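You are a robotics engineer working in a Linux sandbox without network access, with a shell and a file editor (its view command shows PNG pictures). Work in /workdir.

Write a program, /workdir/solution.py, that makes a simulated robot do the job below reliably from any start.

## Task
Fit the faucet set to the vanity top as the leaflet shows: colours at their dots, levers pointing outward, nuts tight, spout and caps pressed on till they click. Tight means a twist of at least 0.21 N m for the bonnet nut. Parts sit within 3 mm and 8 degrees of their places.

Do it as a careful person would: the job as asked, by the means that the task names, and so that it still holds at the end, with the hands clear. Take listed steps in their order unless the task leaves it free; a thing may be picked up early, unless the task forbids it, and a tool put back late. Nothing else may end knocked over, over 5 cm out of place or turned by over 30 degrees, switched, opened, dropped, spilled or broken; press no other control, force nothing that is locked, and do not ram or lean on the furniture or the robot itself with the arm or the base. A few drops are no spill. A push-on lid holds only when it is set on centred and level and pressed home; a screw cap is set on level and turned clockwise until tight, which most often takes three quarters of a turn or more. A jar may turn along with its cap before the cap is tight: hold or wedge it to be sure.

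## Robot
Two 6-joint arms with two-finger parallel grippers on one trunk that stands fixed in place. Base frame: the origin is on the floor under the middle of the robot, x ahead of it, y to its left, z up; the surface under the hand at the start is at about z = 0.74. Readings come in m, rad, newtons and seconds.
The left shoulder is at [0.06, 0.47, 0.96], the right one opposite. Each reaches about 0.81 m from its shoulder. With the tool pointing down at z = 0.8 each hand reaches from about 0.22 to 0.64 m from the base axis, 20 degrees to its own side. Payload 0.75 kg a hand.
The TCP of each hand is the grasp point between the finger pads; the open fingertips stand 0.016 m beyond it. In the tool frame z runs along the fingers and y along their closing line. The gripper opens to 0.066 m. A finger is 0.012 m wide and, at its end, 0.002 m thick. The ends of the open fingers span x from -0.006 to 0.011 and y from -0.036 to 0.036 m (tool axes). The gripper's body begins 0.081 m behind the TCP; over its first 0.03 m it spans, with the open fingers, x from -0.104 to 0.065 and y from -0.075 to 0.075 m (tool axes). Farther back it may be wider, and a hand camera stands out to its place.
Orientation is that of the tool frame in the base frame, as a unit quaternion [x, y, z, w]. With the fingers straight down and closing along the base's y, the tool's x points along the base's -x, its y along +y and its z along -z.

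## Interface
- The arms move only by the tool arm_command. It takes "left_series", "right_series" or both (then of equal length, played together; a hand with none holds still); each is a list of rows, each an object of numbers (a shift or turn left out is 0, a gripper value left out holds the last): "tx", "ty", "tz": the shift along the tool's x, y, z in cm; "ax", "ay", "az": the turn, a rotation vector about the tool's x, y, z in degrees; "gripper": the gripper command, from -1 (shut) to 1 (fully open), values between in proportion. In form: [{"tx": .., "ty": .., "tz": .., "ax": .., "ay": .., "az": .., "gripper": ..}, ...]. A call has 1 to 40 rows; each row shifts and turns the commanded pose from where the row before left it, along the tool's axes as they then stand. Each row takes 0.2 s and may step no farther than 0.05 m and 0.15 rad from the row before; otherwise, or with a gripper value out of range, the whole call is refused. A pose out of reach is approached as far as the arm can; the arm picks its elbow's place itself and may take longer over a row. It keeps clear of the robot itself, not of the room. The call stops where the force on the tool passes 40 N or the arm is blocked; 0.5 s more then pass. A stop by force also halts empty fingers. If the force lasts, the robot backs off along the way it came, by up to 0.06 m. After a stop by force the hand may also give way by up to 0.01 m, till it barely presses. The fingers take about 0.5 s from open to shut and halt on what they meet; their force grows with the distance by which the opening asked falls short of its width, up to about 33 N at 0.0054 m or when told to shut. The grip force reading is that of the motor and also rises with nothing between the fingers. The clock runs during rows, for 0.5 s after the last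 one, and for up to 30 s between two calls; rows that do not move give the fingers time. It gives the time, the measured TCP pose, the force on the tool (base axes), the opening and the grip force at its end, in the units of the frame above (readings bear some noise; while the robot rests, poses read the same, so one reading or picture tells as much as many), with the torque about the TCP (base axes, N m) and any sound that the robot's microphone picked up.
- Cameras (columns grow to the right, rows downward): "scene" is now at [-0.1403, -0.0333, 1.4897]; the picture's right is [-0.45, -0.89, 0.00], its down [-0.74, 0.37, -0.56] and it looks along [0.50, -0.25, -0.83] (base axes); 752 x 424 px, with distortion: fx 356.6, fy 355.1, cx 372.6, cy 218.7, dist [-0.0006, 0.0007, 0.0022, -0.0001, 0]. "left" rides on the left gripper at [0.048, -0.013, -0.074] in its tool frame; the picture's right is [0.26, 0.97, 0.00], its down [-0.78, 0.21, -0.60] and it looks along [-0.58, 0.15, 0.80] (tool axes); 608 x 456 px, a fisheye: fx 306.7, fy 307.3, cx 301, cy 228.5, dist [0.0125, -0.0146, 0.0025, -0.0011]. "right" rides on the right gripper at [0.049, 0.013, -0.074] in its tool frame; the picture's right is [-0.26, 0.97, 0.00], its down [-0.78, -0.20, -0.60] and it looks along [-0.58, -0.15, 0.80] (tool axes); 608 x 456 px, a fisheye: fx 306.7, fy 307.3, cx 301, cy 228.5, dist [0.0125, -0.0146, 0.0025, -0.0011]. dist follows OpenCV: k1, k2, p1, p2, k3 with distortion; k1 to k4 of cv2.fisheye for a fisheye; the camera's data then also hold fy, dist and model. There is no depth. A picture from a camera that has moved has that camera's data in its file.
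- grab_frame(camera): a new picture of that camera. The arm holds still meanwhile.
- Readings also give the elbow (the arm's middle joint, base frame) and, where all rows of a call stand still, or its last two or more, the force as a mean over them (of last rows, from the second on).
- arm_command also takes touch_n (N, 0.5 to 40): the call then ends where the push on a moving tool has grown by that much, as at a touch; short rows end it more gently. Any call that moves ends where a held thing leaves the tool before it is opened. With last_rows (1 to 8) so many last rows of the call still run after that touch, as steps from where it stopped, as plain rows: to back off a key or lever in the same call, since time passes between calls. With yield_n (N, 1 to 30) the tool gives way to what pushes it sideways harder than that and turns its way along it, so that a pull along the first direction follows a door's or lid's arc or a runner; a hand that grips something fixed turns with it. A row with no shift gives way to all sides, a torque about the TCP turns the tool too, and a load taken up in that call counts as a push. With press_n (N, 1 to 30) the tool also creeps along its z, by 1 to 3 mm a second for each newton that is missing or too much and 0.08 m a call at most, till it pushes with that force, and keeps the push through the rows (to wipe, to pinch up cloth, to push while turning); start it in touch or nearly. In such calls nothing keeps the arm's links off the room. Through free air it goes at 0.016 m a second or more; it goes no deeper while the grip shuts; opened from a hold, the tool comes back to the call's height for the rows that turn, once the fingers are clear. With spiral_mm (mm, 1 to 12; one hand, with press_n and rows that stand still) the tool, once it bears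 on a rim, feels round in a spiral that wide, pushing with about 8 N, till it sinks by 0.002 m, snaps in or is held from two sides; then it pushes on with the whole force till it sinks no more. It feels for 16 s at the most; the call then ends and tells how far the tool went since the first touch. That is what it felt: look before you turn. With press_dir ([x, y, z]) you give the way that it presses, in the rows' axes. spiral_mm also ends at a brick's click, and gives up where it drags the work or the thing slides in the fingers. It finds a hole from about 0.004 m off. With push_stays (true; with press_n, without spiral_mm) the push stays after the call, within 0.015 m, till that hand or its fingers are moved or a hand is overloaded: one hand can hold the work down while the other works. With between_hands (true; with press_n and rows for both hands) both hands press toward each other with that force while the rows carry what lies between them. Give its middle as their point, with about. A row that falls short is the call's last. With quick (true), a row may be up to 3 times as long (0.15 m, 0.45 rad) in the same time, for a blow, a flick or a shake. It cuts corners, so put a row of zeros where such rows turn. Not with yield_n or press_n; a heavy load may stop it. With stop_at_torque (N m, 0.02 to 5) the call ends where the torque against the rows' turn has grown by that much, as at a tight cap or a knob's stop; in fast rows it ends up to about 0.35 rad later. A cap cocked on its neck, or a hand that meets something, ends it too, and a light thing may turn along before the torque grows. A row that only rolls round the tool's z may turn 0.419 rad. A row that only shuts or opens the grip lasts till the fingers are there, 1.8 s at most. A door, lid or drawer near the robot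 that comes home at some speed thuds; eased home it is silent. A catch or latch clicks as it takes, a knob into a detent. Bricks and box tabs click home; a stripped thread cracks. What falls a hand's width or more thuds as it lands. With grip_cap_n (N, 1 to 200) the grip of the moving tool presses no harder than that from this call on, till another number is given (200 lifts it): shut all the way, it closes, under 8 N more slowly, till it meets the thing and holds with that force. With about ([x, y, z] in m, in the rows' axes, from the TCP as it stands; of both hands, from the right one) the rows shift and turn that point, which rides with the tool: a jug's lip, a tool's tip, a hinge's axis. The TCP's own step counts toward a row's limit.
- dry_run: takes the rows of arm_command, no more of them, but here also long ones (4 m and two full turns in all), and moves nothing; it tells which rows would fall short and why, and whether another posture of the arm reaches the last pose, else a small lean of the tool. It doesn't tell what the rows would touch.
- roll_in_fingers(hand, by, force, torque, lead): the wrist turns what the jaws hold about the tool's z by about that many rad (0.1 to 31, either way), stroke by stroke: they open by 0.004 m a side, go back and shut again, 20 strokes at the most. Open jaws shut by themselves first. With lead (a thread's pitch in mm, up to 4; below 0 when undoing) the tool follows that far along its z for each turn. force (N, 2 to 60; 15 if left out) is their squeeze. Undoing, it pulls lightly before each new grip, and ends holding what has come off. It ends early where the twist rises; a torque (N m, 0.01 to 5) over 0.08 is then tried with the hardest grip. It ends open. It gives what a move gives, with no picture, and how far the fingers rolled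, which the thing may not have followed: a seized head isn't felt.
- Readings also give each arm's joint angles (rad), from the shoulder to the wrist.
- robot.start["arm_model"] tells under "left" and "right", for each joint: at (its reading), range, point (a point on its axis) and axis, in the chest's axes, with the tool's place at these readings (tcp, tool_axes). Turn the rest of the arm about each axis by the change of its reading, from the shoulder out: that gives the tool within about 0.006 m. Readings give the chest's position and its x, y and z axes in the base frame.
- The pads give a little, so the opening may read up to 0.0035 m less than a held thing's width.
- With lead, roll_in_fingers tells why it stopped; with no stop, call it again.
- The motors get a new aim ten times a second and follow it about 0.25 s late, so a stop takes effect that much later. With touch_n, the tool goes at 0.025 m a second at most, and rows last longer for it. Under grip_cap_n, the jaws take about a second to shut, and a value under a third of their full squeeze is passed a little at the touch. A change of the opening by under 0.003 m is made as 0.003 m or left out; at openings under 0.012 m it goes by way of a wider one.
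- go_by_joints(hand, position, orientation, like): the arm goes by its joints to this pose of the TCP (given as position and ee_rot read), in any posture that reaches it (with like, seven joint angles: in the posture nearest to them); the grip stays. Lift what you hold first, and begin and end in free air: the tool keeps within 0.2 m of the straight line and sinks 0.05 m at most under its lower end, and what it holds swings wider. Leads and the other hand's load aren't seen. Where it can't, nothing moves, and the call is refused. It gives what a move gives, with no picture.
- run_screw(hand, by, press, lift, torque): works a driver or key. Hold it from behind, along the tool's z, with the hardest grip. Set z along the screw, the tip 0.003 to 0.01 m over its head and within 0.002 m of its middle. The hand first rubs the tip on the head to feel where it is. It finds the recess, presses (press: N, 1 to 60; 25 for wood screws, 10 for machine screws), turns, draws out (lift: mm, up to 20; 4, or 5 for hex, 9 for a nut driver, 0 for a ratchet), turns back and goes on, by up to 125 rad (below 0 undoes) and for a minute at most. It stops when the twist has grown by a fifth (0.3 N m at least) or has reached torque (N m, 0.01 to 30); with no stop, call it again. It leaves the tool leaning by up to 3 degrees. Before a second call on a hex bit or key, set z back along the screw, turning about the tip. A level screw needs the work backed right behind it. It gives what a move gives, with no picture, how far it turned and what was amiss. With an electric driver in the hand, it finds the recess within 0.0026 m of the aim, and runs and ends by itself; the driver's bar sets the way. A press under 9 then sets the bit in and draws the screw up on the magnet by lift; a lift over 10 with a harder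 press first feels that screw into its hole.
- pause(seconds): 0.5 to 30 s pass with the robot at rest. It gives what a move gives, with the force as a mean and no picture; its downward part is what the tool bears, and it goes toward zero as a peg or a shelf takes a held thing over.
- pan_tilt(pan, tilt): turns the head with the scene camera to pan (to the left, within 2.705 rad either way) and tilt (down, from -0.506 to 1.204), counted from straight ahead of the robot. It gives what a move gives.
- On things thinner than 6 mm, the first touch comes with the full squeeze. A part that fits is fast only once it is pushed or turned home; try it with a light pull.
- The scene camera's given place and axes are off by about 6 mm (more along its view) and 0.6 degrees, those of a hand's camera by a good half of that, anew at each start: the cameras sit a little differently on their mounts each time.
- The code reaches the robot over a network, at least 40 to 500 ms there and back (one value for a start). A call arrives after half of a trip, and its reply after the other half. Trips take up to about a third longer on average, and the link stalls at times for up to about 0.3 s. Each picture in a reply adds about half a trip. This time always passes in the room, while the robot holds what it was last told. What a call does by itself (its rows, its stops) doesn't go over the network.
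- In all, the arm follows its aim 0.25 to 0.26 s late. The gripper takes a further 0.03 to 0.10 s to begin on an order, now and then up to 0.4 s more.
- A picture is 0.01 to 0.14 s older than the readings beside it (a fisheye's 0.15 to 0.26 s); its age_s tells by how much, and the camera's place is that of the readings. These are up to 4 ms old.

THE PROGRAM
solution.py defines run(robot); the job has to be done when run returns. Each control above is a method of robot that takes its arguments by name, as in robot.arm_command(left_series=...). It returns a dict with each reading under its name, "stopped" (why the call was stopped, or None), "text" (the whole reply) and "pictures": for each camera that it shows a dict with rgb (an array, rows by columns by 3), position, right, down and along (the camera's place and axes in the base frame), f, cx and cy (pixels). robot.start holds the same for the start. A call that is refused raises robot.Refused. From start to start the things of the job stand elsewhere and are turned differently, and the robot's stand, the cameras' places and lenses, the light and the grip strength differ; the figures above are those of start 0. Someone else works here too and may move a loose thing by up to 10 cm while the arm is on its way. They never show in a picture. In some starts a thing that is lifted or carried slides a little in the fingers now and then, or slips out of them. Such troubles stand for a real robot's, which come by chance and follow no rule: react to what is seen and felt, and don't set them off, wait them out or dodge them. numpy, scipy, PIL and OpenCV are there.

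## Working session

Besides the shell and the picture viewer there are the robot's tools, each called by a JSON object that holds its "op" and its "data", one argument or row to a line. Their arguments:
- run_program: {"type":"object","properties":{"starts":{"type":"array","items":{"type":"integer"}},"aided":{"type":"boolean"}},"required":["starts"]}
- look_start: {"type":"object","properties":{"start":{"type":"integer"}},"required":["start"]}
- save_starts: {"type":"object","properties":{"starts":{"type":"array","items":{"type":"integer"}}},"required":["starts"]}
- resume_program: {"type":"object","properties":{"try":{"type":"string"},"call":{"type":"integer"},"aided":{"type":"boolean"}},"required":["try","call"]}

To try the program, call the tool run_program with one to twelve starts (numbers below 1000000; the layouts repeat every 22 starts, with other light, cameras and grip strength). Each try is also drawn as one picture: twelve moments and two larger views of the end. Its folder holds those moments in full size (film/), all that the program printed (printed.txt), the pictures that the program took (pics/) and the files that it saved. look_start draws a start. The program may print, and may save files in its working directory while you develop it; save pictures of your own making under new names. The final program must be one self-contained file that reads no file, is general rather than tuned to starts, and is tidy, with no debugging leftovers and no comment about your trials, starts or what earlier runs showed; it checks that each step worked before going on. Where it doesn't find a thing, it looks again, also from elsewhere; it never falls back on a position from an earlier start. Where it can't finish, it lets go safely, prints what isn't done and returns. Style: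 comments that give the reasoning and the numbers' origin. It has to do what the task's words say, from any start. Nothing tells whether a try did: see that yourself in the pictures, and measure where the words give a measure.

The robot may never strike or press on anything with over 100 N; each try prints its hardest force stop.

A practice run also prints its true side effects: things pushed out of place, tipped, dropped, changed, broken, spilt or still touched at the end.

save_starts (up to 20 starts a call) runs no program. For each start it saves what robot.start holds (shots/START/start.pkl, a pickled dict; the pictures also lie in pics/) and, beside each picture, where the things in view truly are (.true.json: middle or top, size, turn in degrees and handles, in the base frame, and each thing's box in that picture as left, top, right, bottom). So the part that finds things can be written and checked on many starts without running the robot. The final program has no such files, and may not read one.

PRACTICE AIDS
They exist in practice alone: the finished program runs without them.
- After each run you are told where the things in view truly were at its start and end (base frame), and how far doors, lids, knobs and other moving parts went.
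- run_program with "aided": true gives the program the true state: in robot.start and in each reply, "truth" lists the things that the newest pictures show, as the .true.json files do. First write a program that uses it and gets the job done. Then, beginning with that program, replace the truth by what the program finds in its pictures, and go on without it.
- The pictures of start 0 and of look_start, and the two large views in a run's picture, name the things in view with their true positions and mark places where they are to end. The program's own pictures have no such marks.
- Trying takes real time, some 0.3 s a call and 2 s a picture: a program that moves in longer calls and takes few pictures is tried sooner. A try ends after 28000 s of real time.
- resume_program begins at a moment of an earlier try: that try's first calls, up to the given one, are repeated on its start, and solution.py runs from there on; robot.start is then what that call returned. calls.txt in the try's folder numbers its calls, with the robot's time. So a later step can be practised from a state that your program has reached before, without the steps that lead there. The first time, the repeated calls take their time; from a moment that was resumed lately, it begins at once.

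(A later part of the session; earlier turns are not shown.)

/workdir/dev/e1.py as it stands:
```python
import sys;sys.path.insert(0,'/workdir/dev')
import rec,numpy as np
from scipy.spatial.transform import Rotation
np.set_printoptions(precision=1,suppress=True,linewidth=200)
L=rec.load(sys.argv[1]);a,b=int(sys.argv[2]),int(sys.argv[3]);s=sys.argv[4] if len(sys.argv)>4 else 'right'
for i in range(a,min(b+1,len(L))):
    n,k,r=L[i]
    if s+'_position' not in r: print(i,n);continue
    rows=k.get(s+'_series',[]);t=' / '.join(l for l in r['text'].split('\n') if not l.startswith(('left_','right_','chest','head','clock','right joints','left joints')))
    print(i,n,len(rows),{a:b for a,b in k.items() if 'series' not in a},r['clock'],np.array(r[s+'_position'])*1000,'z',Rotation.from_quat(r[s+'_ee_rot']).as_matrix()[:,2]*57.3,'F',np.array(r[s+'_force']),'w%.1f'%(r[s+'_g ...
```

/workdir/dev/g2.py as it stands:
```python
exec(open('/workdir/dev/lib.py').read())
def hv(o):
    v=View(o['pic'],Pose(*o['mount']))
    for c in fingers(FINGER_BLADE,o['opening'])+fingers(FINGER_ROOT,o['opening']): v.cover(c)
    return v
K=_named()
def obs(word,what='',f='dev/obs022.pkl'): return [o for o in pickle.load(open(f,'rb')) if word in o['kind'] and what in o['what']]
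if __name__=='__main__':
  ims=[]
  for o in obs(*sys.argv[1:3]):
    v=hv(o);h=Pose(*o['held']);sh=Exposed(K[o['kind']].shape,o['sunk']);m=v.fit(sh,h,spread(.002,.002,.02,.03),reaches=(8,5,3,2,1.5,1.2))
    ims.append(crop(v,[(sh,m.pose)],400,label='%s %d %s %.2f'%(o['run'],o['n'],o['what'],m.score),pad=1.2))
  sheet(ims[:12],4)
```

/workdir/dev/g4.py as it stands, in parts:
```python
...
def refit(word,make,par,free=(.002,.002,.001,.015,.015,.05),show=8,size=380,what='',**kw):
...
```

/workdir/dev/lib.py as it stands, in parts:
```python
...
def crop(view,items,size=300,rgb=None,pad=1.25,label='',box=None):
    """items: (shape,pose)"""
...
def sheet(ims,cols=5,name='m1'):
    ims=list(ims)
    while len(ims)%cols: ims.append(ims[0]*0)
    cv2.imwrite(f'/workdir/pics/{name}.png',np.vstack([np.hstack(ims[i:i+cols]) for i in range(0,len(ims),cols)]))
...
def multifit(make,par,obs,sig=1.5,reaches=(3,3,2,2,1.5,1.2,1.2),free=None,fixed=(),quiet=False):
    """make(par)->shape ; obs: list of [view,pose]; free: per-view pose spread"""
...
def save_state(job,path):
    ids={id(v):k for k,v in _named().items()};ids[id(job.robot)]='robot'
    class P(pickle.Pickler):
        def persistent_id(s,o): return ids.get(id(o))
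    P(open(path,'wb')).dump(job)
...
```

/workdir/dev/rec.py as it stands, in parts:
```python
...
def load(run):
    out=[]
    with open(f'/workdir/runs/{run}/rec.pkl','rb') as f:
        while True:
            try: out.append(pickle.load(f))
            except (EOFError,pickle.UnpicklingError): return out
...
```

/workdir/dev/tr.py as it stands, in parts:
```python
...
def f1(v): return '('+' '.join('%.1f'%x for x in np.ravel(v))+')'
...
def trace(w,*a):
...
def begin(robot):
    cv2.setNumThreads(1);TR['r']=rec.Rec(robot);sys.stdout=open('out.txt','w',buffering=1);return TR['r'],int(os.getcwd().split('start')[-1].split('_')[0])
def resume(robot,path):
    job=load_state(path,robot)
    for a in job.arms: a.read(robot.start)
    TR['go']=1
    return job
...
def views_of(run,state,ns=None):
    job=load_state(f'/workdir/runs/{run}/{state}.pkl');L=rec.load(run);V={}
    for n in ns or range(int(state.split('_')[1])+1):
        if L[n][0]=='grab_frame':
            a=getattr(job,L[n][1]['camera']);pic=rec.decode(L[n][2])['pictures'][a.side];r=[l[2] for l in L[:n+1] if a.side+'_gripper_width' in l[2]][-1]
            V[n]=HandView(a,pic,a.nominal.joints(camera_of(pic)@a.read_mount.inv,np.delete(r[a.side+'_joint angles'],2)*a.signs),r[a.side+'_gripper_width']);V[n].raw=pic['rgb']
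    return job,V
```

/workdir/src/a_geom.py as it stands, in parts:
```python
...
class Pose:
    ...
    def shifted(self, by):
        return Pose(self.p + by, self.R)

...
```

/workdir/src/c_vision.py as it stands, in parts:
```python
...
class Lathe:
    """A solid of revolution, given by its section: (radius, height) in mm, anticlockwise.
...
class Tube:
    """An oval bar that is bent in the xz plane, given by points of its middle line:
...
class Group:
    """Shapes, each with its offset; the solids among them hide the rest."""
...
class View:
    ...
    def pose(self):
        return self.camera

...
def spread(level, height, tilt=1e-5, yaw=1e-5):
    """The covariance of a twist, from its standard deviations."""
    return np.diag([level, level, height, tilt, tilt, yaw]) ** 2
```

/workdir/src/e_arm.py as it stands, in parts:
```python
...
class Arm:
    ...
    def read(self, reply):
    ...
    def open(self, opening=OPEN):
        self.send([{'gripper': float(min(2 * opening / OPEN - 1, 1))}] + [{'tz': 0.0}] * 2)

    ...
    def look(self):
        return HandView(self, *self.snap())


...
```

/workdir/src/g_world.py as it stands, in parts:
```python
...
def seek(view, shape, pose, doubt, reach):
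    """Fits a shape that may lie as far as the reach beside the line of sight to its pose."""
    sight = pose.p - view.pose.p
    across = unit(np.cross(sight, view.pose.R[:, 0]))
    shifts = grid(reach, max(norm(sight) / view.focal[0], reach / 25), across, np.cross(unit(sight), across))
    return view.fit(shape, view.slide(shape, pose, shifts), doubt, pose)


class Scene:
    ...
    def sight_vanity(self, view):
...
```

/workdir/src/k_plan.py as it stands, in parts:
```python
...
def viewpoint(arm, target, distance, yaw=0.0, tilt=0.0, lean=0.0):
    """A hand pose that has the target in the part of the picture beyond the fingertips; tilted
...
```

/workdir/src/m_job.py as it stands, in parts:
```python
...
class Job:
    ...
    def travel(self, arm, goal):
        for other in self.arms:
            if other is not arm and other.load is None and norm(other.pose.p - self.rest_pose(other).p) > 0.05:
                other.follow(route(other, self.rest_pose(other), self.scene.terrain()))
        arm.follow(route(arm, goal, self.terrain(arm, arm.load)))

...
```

View /workdir/pics/m1.png

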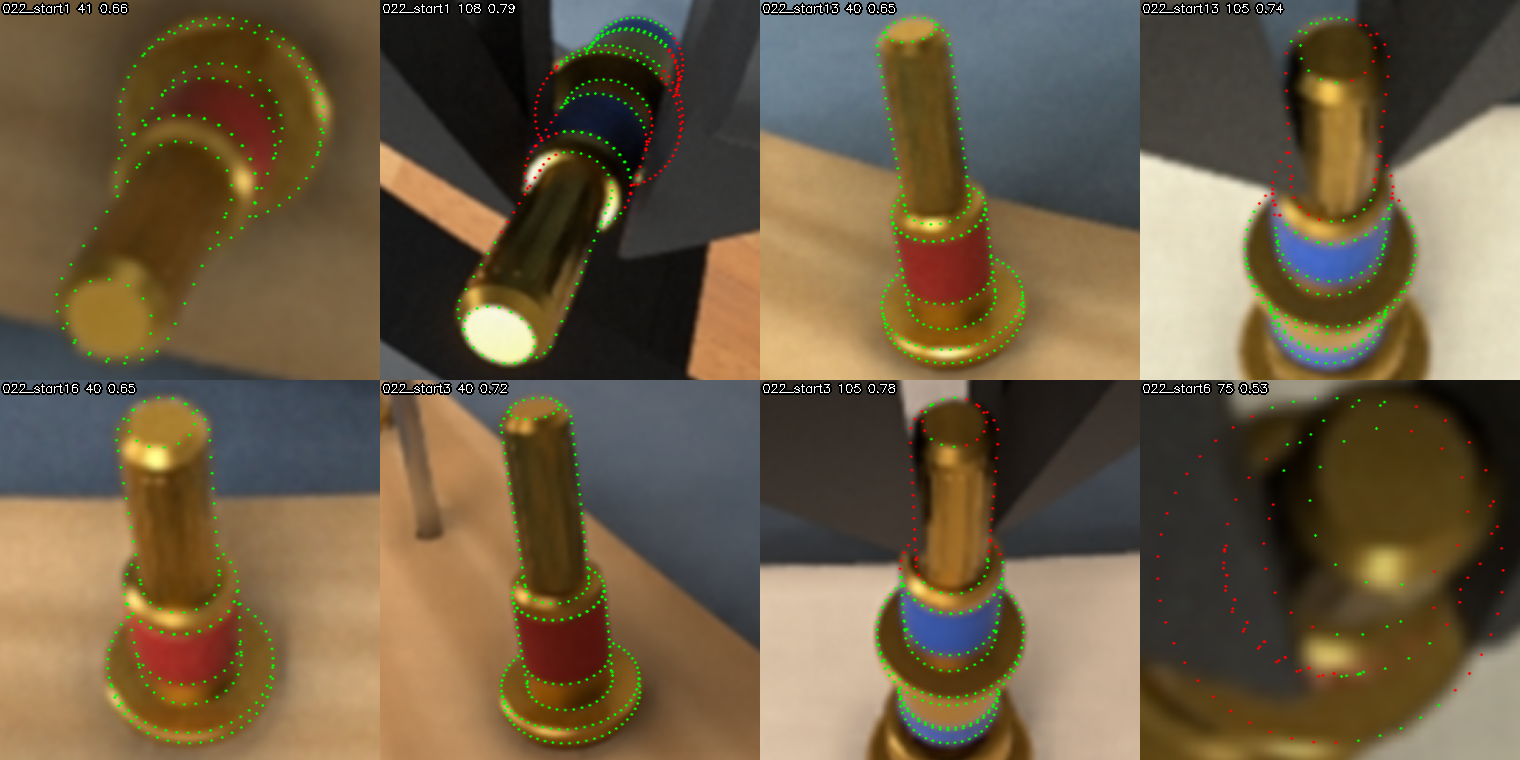

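```bash
cd /workdir && cat > dev/g5.py <<'E'
exec(open('/workdir/dev/g4.py').read().split("if __name__=='__main__':\n  def")[0])
def mk(p): return Group((Lathe((p['ri'],0),(p['ro'],0),(p['ro'],p['h1']),(p['r1'],16),(p['ri'],16)),SHANK),(Tube((12,p['z0'],p['t0'],p['w0']),(30,p['z1'],p['t1'],p['w1']),(50,p['z2'],p['t2'],p['w2']),(66,p['z3'],p['t3'],p['w3'])),SHANK))
refit('lever',mk,dict(ri=4.7,ro=11.8,h1=15,r1=11,z0=10,z1=10.6,z2=11,z3=10,t0=4.8,t1=4.5,t2=4,t3=3.5,w0=5,w1=5.2,w2=6.3,w3=7),sig=1.5,show=4,size=400);a=cv2.imread('pics/m1.png')
def mk(p): return Group((Lathe((0, 0), (p['r0'], 0), (p['r0'], 1.5), (20.3, 8), (18.4, 16), (p['r1'], 35), (p['r2'], 60),(12.5, 83), (9, 90), (4, 93), (0, 93.5)), SHANK),
   (Tube(*[(p['R'] * (1 - np.cos(a)), p['h'] + p['R'] * np.sin(a), p['t0'] - p['dt'] * a/2, p['w0']-p['dw']*a/2) for a in np.linspace(0, 150, 11) * DEG]), SHANK))
refit('spout',mk,dict(r0=25.3,r1=16.3,r2=13.5,R=45.8,h=83,t0=12.5,dt=1.4,w0=12.5,dw=1.4),sig=1.,show=8,size=400,free=(.003,.002,.001,.015,.015,.05))
cv2.imwrite('pics/m1.png',np.vstack([a,cv2.imread('pics/m1.png')]))
E
python3 dev/g5.py
```

```text
18 views, mad 0.30 ri=4.77(0.02) ro=11.84(0.05) h1=14.27(0.17) r1=11.07(0.03) z0=12.83(0.23) z1=11.79(0.27) z2=11.41(0.41) z3=9.87(0.57) t0=3.66(0.64) t1=4.59(0.44) t2=6.23(0.40) t3=4.18(0.85) w0=5.52(0.08) w1=5.08(0.04) w2=5.72(0.05) w3=6.46(0.12)
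lever [0.57 0.62]
13 views, mad 0.30 r0=25.68(0.13) r1=15.79(0.23) r2=13.37(0.15) R=46.01(0.11) h=80.57(0.32) t0=12.40(0.13) dt=0.56(0.31) w0=13.24(0.07) dw=1.58(0.09)
spout [0.62 0.63]
```

View /workdir/pics/m1.png

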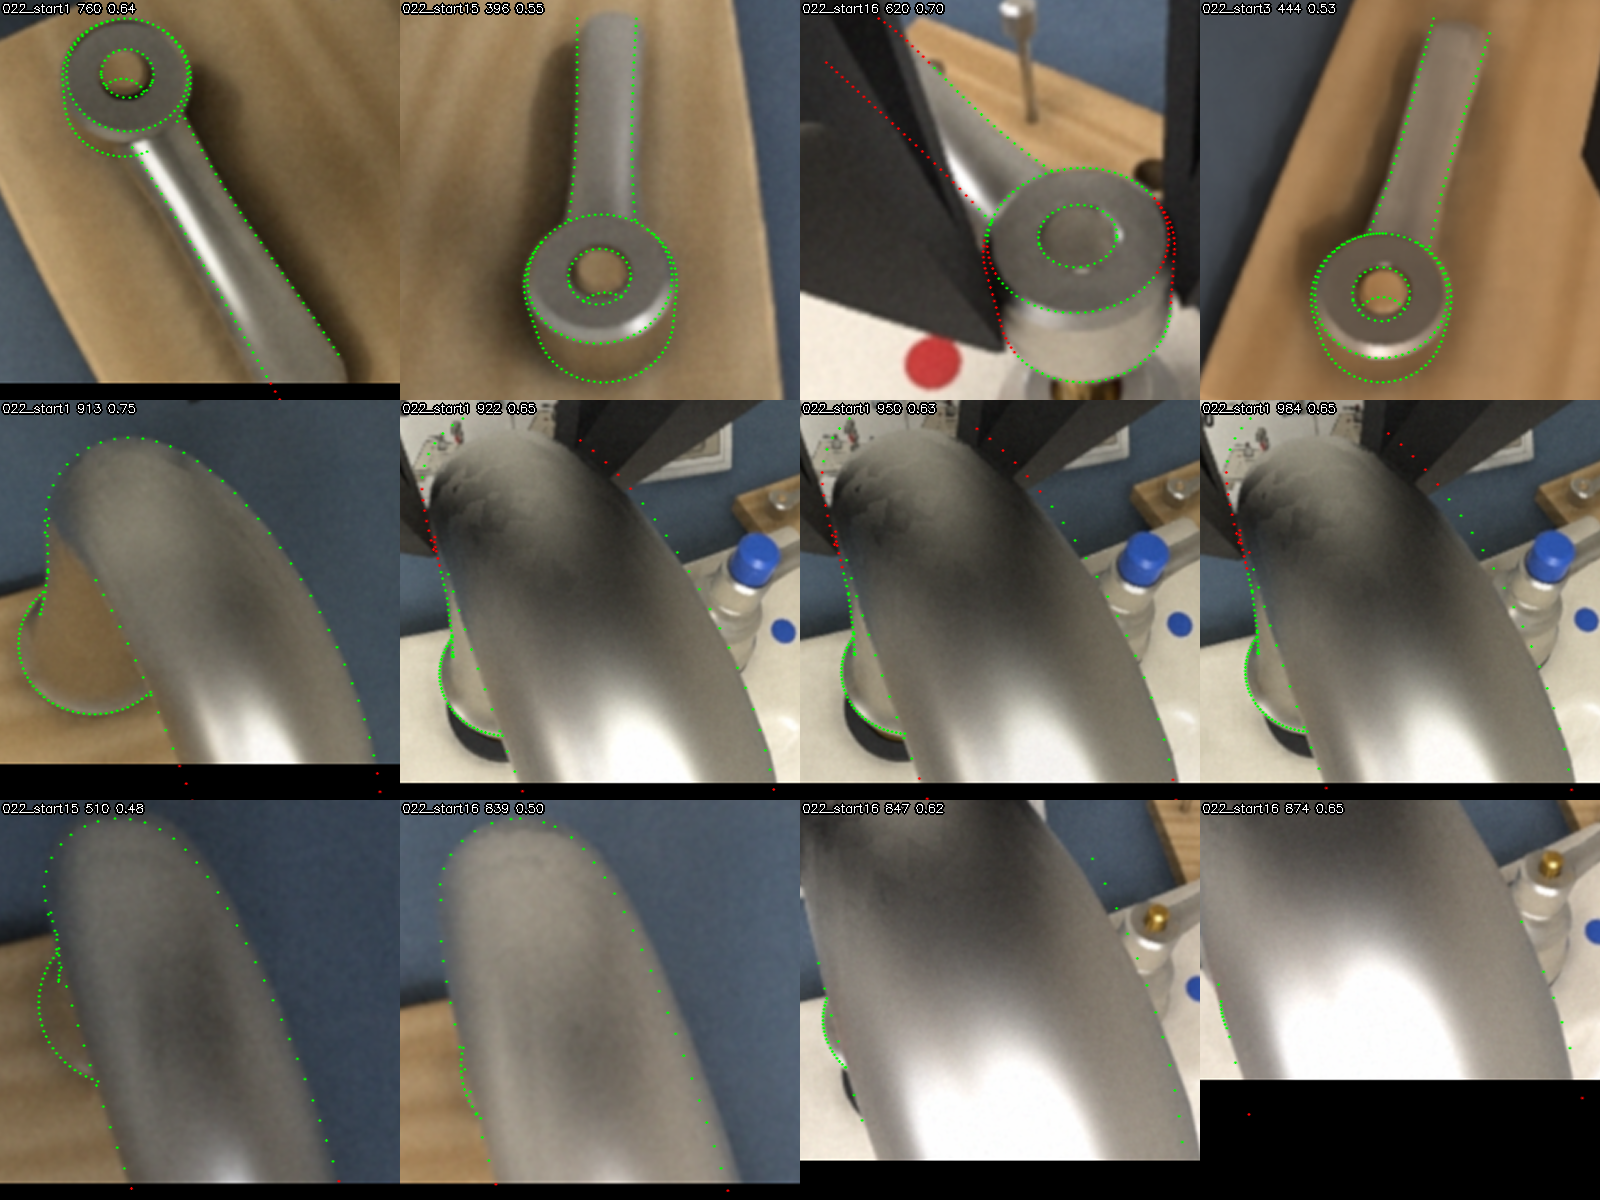

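```bash
cd /workdir && cp solution.py dev/full.py && cat > solution.py <<'E'
exec(open('/workdir/dev/lib.py').read());exec(open('/workdir/dev/tr.py').read())
def run(robot):
    robot,st=begin(robot)
    try:
        job=resume(robot,'/workdir/runs/022_start6/done_884.pkl');a=job.right;sp=[p for p in job.scene.parts if p.kind is SPOUT][0]
        T=[(sp.pose((.04,0,.08)),.22,y,t) for y,t in ((-100,40),(-80,55),(-50,40),(0,30),(50,40),(80,55),(110,35))]
        T+=[(job.scene.vanity.pose(VALVES[1]+(0,-.03,.06)),.15,y,t) for y,t in ((-20,50),(10,35),(-40,30),(40,45))]
        for p,d,y,t in T:
            try: job.travel(a,viewpoint(a,p,d,y*DEG,t*DEG));v=a.look();job.scene.sight_vanity(v)
            except Exception as e: print(y,t,e)
        save_state(job,'done_%d.pkl'%robot.n)
    except Exception: trace('fail');traceback.print_exc(limit=-2,file=sys.stdout)
E
```

```text
(no output)
```

{"op": "resume_program", "data": {
  "try": "022_start6",
  "call": 884,
  "aided": true
}}

```text
start 6: the program ran to its end; ended at 1648 s after 24 calls; force stops 0; side effects: none; picture: runs/023_start6/film.png
truly, at the start (base frame, m): red-banded cartridge middle [0.563, 0.031, 0.782], turned -67.0 degrees; handle bell middle [0.412, 0.129, 0.763], turned -85.0 degrees; faucet lever middle [0.479, -0.512, 0.766], turned -102.0 degrees; blue-banded cartridge middle [0.517, 0.141, 0.782], turned -67.0 degrees; handle bell middle [0.348, -0.618, 0.763], turned -107.0 degrees; faucet lever middle [0.557, -0.528, 0.766], turned -102.0 degrees; base ring middle [0.327, 0.053, 0.744], turned -107.0 degrees; base ring middle [0.296, -0.53, 0.744], turned -92.0 degrees; base ring middle [0.312, 0.144, 0.744], turned -90.0 degrees; seal sleeve middle [0.247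, 0.024, 0.749], turned -93.0 degrees; lift pin middle [0.54, 0.086, 0.79], turned -67.0 degrees; drain stopper middle [0.333, -0.716, 0.762], turned -95.0 degrees; bonnet nut middle [0.423, -0.003, 0.749], turned -126.0 degrees; red index cap middle [0.241, -0.636, 0.747], turned -75.0 degrees; blue index cap middle [0.426, 0.056, 0.747], turned -62.0 degrees; faucet spout middle [0.499, -0.618, 0.829], turned -102.0 degrees
truly, at the end (base frame, m): red-banded cartridge middle [0.478, -0.149, 0.867], turned -179.0 degrees; handle bell middle [0.478, -0.148, 0.856], turned -100.0 degrees; faucet lever middle [0.478, -0.119, 0.887], turned 90.0 degrees; blue-banded cartridge middle [0.478, -0.351, 0.867], turned -123.0 degrees; handle bell middle [0.478, -0.351, 0.856], turned -61.0 degrees; faucet lever middle [0.477, -0.381, 0.887], turned -92.0 degrees; base ring middle [0.479, -0.148, 0.829], turned -108.0 degrees; base ring middle [0.479, -0.351, 0.829], turned -17.0 degrees; base ring middle [0.478, -0.249, 0.829], turned -14.0 degrees; seal sleeve middle [0.479, -0.249, 0.839], turned -92.0 degrees; lift pin middle [0.518, -0.251, 0.869], turned -1.0 degrees; drain stopper middle [0.361, -0.25, 0.77], turned -35.0 degrees; red index cap middle [0.478, -0.149, 0.902], turned 31.0 degrees; blue index cap middle [0.478, -0.351, 0.902], turned -77.0 degrees; faucet spout middle [0.498, -0.619, 0.829], turned -101.0 degrees; peg board middle [0.508, -0.559, 0.766], turned -101.0 degrees
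```

```bash
cd /workdir && cat runs/023_start6/out.txt; cat > dev/g6.py <<'E'
exec(open('/workdir/dev/lib.py').read());exec(open('/workdir/dev/tr.py').read())
job,V=views_of('023_start6','done_24');V=list(V.values());sp=[p for p in job.scene.parts if p.kind is SPOUT][0]
A=np.linspace(0,150,6)*DEG
def mk(p): return Group((Lathe((0, 0), (p['r0'], 0), (p['r0'], 1.5), (p['ra'], 8), (p['rb'], 16), (p['r1'], 35), (p['r2'], 60),(p['t0'], 83), (9, 90), (4, 93), (0, 93.5)), SHANK),
   (Tube(*[(45.8-(45.8+p.get('d%d'%i,0))*np.cos(a), 83 + (45.8+p.get('d%d'%i,0)) * np.sin(a), *[p['t0']-p['dt']*a/2]*2) for i,a in enumerate(A)]), SHANK))
par=dict(r0=25.3,ra=20.3,rb=18.4,r1=16.3,r2=13.5,t0=12.5,dt=1.4,d1=0,d2=0,d3=0,d4=0,d5=0)
P=[[v,seek(v,mk(par),sp.pose,spread(.002,.001,.005,.02),.004).pose] for v in V[:7]]
par=multifit(mk,par,P,free=np.array([.001,.001,.0007,.004,.004,.015]));sh=mk(par)
ims=[crop(v,[(sh,p)],400,pad=1.1,label=f1((p.p-sp.pose.p)*1000)) for v,p in P]
lv=[p for p in job.scene.parts if p.kind is LEVER and p.pose.p[1]<-.3][0]
def mk(p): return Group((Lathe((4.8,0),(11.85,0),(11.85,14.5),(11,16),(4.8,16)),SHANK),(Tube((12,p['z0'],p['t0'],5.5),(30,p['z1'],p['t1'],5.1),(50,p['z2'],p['t2'],5.7),(66,p['z3'],p['t3'],6.5)),SHANK))
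par=dict(z0=10,z1=10.6,z2=11,z3=10,t0=4.8,t1=4.5,t2=4,t3=3.5)
P=[[v,seek(v,mk(par),lv.pose,spread(.001,.001,.005,.03),.002).pose] for v in V[7:]]
par=multifit(mk,par,P,free=np.array([.001,.001,.0007,.004,.004,.015]));sh=mk(par)
ims+=[crop(v,[(sh,p)],400,pad=1.2,label=f1((p.p-lv.pose.p)*1000)) for v,p in P];sheet(ims,4)
E
python3 dev/g6.py
```

```text
3   vanity 0.00/0.00 (-0.0 -0.0 0.0)
5   vanity 0.00/0.00 (-0.0 -0.0 0.0)
7   vanity 0.00/0.00 (-0.0 -0.0 0.0)
9   vanity 0.00/0.00 (-0.0 -0.0 0.0)
11   vanity 0.71/0.42 (-0.2 -0.1 -0.2)
13   vanity 0.59/0.68 (-0.0 -0.1 -0.2)
15   vanity 0.68/0.69 (0.3 -0.1 -0.1)
18   vanity 0.72/0.60 (-0.4 0.0 -0.2)
20   vanity 0.73/0.69 (-0.1 -0.4 -0.2)
22   vanity 0.75/0.28 (-0.1 0.1 -0.1)
24   vanity 0.62/0.67 (0.1 -0.2 -0.0)
7 views, mad 0.21 r0=25.42(0.10) ra=21.81(0.35) rb=19.28(0.20) r1=17.00(0.12) r2=14.45(0.10) t0=13.78(0.07) dt=1.65(0.10) d1=-0.07(0.17) d2=-1.28(0.21) d3=-2.22(0.23) d4=-1.53(0.24) d5=-1.10(0.32)
4 views, mad 0.30 z0=9.40(0.23) z1=10.19(0.19) z2=10.83(0.28) z3=8.53(0.38) t0=5.39(0.26) t1=4.90(0.11) t2=4.30(0.13) t3=4.28(0.26)
```

View /workdir/pics/m1.png

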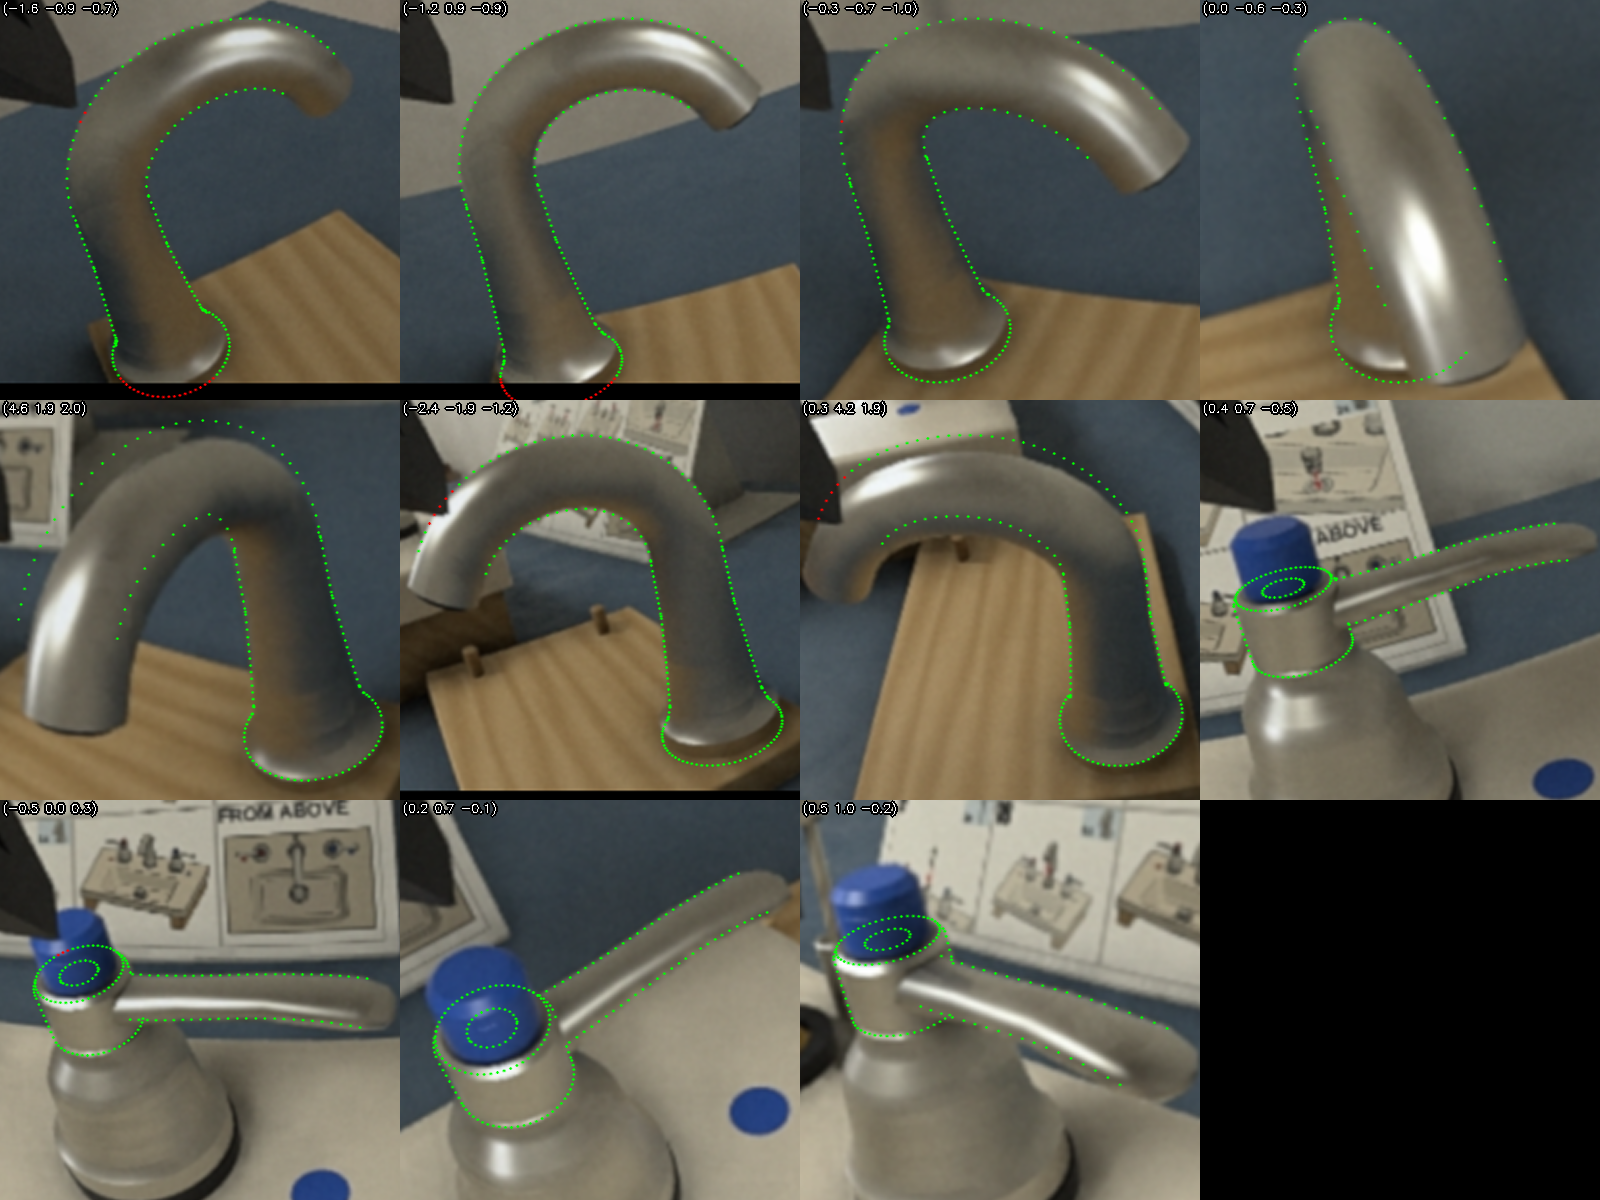

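```bash
cd /workdir && python3 - <<'E'
s=open('dev/g6.py').read().split("lv=[p")[0]
s=s.replace("A=np.linspace(0,150,6)","A=np.linspace(0,163,6)").replace("(p['r0'], 1.5), (p['ra'], 8)","(p['r0'], p['h0']), (p['ra'], 8)").replace("r0=25.3,ra=20.3,rb=18.4,r1=16.3,r2=13.5,t0=12.5,dt=1.4,d1=0,d2=0,d3=0,d4=0,d5=0","h0=4,r0=25.3,ra=21.8,rb=19.2,r1=16.8,r2=14.4,t0=13.6,dt=1.4,d1=0,d2=-1,d3=-1.5,d4=-1.5,d5=-1").replace("seek(v,mk(par),sp.pose,spread(.002,.001,.005,.02),.004).pose","sp.pose.shifted([-.0012,-.0005,-.001])")
open('dev/g6.py','w').write(s+"sheet(ims,4)\n")
E
python3 dev/g6.py; cp pics/m1.png pics/m2.png; cat > dev/g5.py <<'E'
exec(open('/workdir/dev/g4.py').read().split("if __name__=='__main__':\n  def")[0])
I=[]
def go(*a,**k): refit(*a,sig=.8,show=4,size=200,**k);I.append(cv2.imread('pics/m1.png'))
go('nut',lambda p:Lathe((12.5,0),(p['ro'],0),(p['ro'],p['h']),(p['r1'],18),(p['ri'],18),(p['ri'],p['h2']),(12.5,p['h2'])),dict(ro=16.1,h=17,r1=15.2,ri=7,h2=16))
go('ring',lambda p:Lathe((p['ri'],0),(p['ro'],0),(p['ro'],p['h']),(p['ri'],p['h'])),dict(ri=18.4,ro=26.4,h=7.6))
go('sleeve',lambda p:Lathe((p['ri'],0),(p['ro'],0),(p['ro'],p['h']),(p['ri'],p['h'])),dict(ri=8.8,ro=12.1,h=17))
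go('bell',lambda p:Lathe((22,0),(p['ro'],0),(p['ro'],p['h0']),(p['a'],11),(p['b'],16),(p['c'],28),(p['d'],35),(p['e'],40),(p['f'],44),(p['f'],46),(p['ri'],46),(p['ri'],41),(17,28)),dict(ro=25.6,h0=8.9,a=23.3,b=21.5,c=20,d=17.7,e=13.8,f=11.8,ri=6.8))
go('cap',lambda p:Lathe((0,0),(p['ro'],0),(p['ro'],p['h']),(p['r1'],p['h1']),(0,p['h1'])),dict(ro=9,h=11.3,r1=7.1,h1=13.3))
go('pin',lambda p:Lathe((0,0),(p['r'],0),(p['r'],p['h']),(p['ro'],p['h']),(p['ro'],p['h1']),(p['r1'],88),(0,88)),dict(r=2.45,h=74,ro=6.5,h1=86.2,r1=4.5))
go('stopper',lambda p:Lathe((0,0),(p['r'],0),(p['r'],p['h']),(6.8,p['h']),(6.8,30.4),(17.5,30.4),(17.5,p['h1']),(p['ro'],p['h1']),(p['ro'],p['h2']),(p['r1'],44.9),(0,44.9)),dict(r=14.8,h=18.6,h1=33.1,ro=19,h2=42.4,r1=16.6))
I.append(I[0]*0);cv2.imwrite('pics/m1.png',np.vstack([cv2.resize(cv2.imread('pics/m2.png'),(1600,800))[400:]]+[np.hstack(I[i:i+2]) for i in range(0,8,2)]))
E
python3 dev/g5.py
```

```text
7 views, mad 0.17 h0=4.01(1.46) r0=24.95(0.14) ra=25.22(0.11) rb=19.73(0.27) r1=17.14(0.13) r2=14.46(0.10) t0=13.80(0.06) dt=1.48(0.08) d1=-0.41(0.15) d2=-2.17(0.19) d3=-3.02(0.21) d4=-1.82(0.22) d5=-0.49(0.29)
24 views, mad 0.28 ro=16.14(0.04) h=16.58(0.08) r1=15.36(0.03) ri=6.99(0.02) h2=17.33(0.05)
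nut [0.73 0.71]
36 views, mad 0.16 ri=18.26(0.03) ro=26.66(0.04) h=6.82(0.02)
ring [0.7  0.74]
12 views, mad 0.19 ri=8.81(0.03) ro=12.12(0.04) h=16.84(0.10)
sleeve [0.79 0.79]
15 views, mad 0.26 ro=25.63(0.05) h0=8.87(0.14) a=24.03(0.13) b=21.71(0.09) c=20.31(0.05) d=17.61(0.04) e=13.53(0.07) f=11.93(0.03) ri=6.90(0.02)
bell [0.67 0.68]
17 views, mad 0.16 ro=9.05(0.05) h=10.29(0.18) r1=7.16(0.03) h1=13.48(0.11)
cap [0.76 0.8 ]
16 views, mad 0.14 r=2.51(0.02) h=73.84(0.08) ro=6.52(0.03) h1=85.96(0.04) r1=4.50(0.03)
pin [0.76 0.79]
16 views, mad 0.16 r=15.06(0.07) h=19.96(0.19) h1=34.11(0.14) ro=19.26(0.05) h2=40.86(0.10) r1=16.66(0.05)
stopper [0.77 0.79]
```

View /workdir/pics/m1.png

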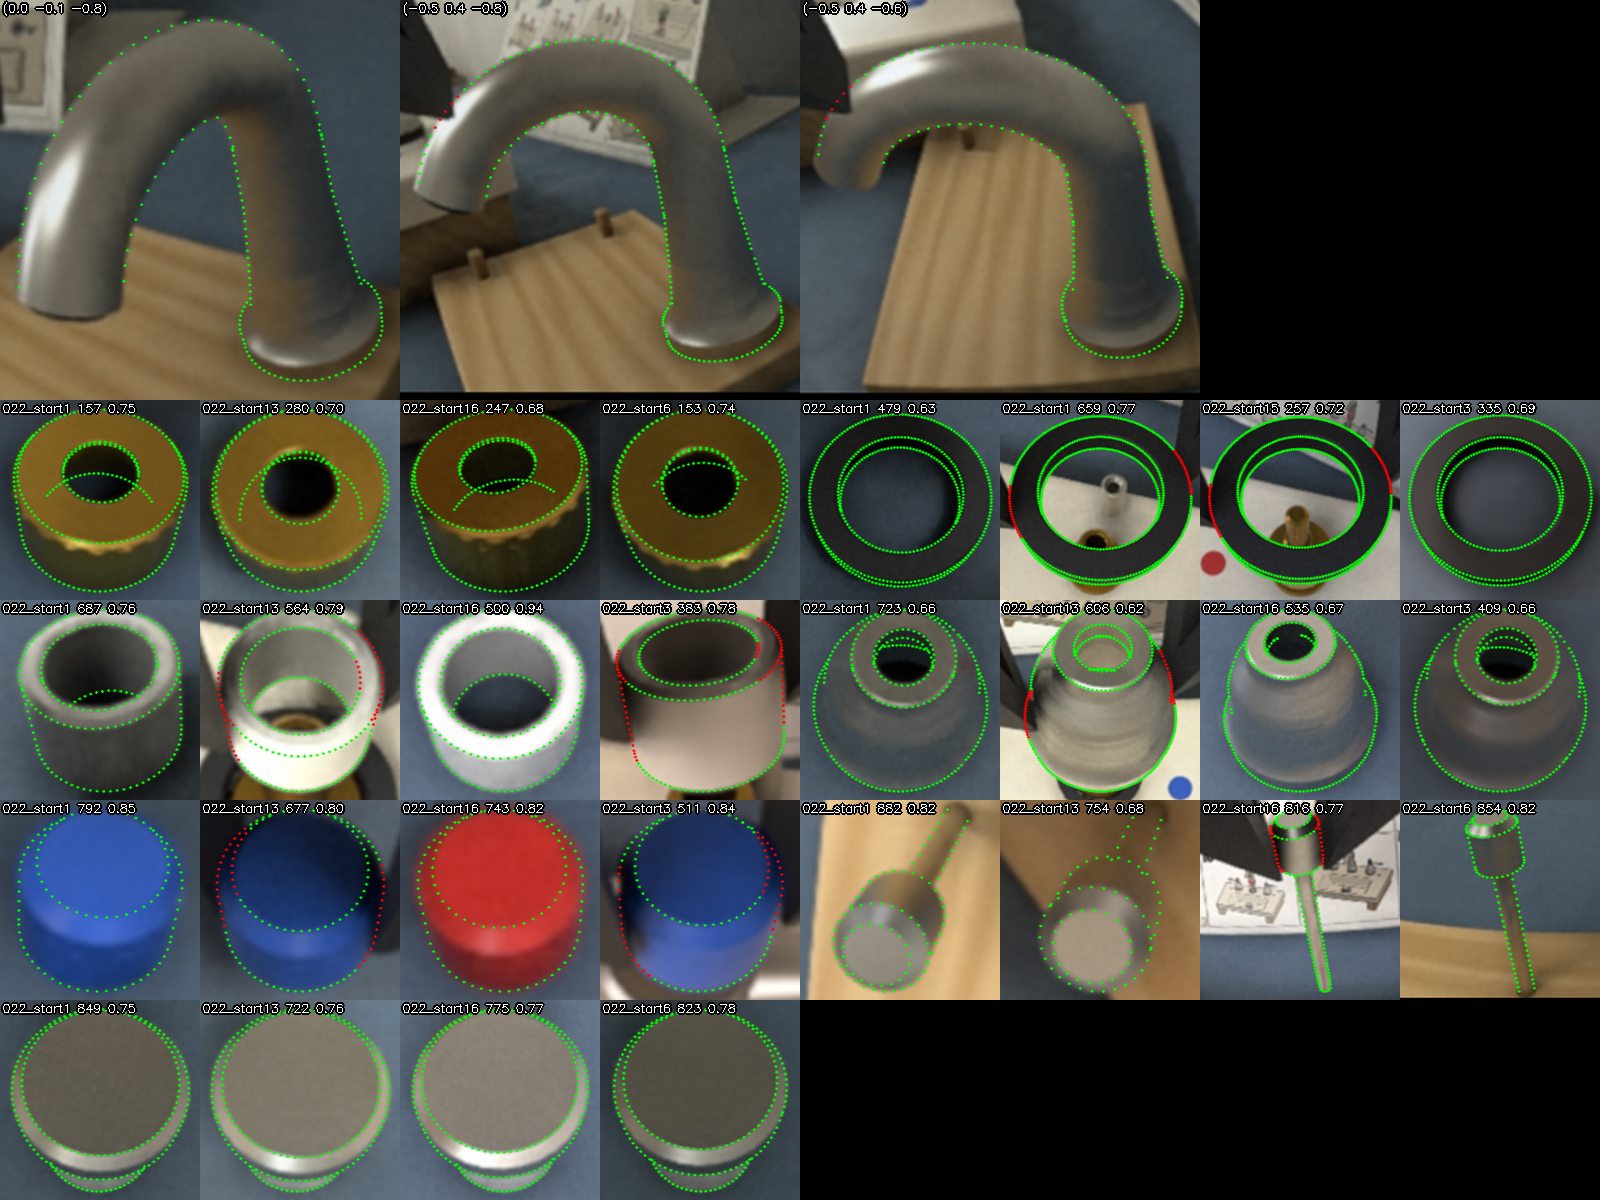

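```bash
cd /workdir && cp -r src dev/src_0500 && python3 - <<'E'
import sys;sys.path.insert(0,'/workdir/dev')
import rec,numpy as np
A=np.radians(np.linspace(0,163,6));d=np.array([0,-.41,-2.17,-3.02,-1.82,-.49])
print(np.c_[45.8-(45.8+d)*np.cos(A),83+(45.8+d)*np.sin(A),13.8-1.48*A/2].round(1).tolist())
for run,n,w in (('022_start10',125,'cartridge'),('022_start10',125,'sleeve'),('022_start8',300,'cartridge'),('022_start8',300,'ring'),('022_start13',795,'pin')):
    L=rec.load(run);S={}
    for i in range(n+1):
        for t in L[i][2].get('truth',[]):
            if w in t['name']: S[tuple(np.round(t['centre'],2))]=(i,t['centre'],t['tilt'])
    print(run,w,sorted(S.values())[-4:])
E
python3 dev/e1.py 022_start15 88 90 left | cut -c1-260; grep -h "^  done" runs/02[12]*/out.txt | awk '{print $2}' | sort -n | head -12 | xargs
```

```text
[[0.0, 83.0, 13.8], [7.6, 107.5, 13.4], [27.5, 122.6, 13.0], [51.6, 125.4, 12.5], [74.3, 116.5, 12.1], [89.1, 96.2, 11.7]]
022_start10 cartridge [(53, [0.277, 0.08, 0.898], 4), (64, [0.277, 0.081, 0.886], 4), (125, [0.254, 0.122, 0.749], 95), (125, [0.586, 0.101, 0.782], 0)]
022_start10 sleeve [(64, [0.276, 0.082, 0.749], 0), (125, [0.271, 0.091, 0.752], 90)]
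022_start8 cartridge [(89, [0.29, -0.026, 0.869], 13), (90, [0.235, -0.057, 0.75], 95), (300, [0.183, -0.074, 0.749], 98), (300, [0.428, -0.198, 0.867], 0)]
022_start8 ring [(39, [0.229, -0.54, 0.744], 0), (89, [0.308, -0.053, 0.744], 0), (300, [0.265, 0.113, 0.744], 0), (300, [0.329, -0.072, 0.744], 0)]
022_start13 pin [(786, [0.301, 0.013, 0.958], 3), (787, [0.278, 0.089, 0.745], 87), (788, [0.385, 0.156, 0.745], 87), (795, [0.415, 0.143, 0.745], 87)]
88 arm_command 4 {'grip_cap_n': 14.0} 168.5 [527.9 188.1 783. ] z [-22.2 -41.9 -32.2] F [ 3.5 -2.   0.9] w11.3 
89 arm_command 7 {} 171.2 [529.1 190.3 815. ] z [-22.6 -41.7 -32.2] F [-7.2  1.2  0.6] w7.0 stopped in row 7 (left hand): the held thing left the tool; the commanded pose is now the measured one
90 arm_command 3 {} 172.5 [529.6 188.7 814.3] z [-22.4 -42.3 -31.6] F [-1.6  1.4  8.4] w7.5 
0.42 0.49 0.53 0.58 0.58 0.59 0.60 0.60 0.60 0.60 0.61 0.61
```

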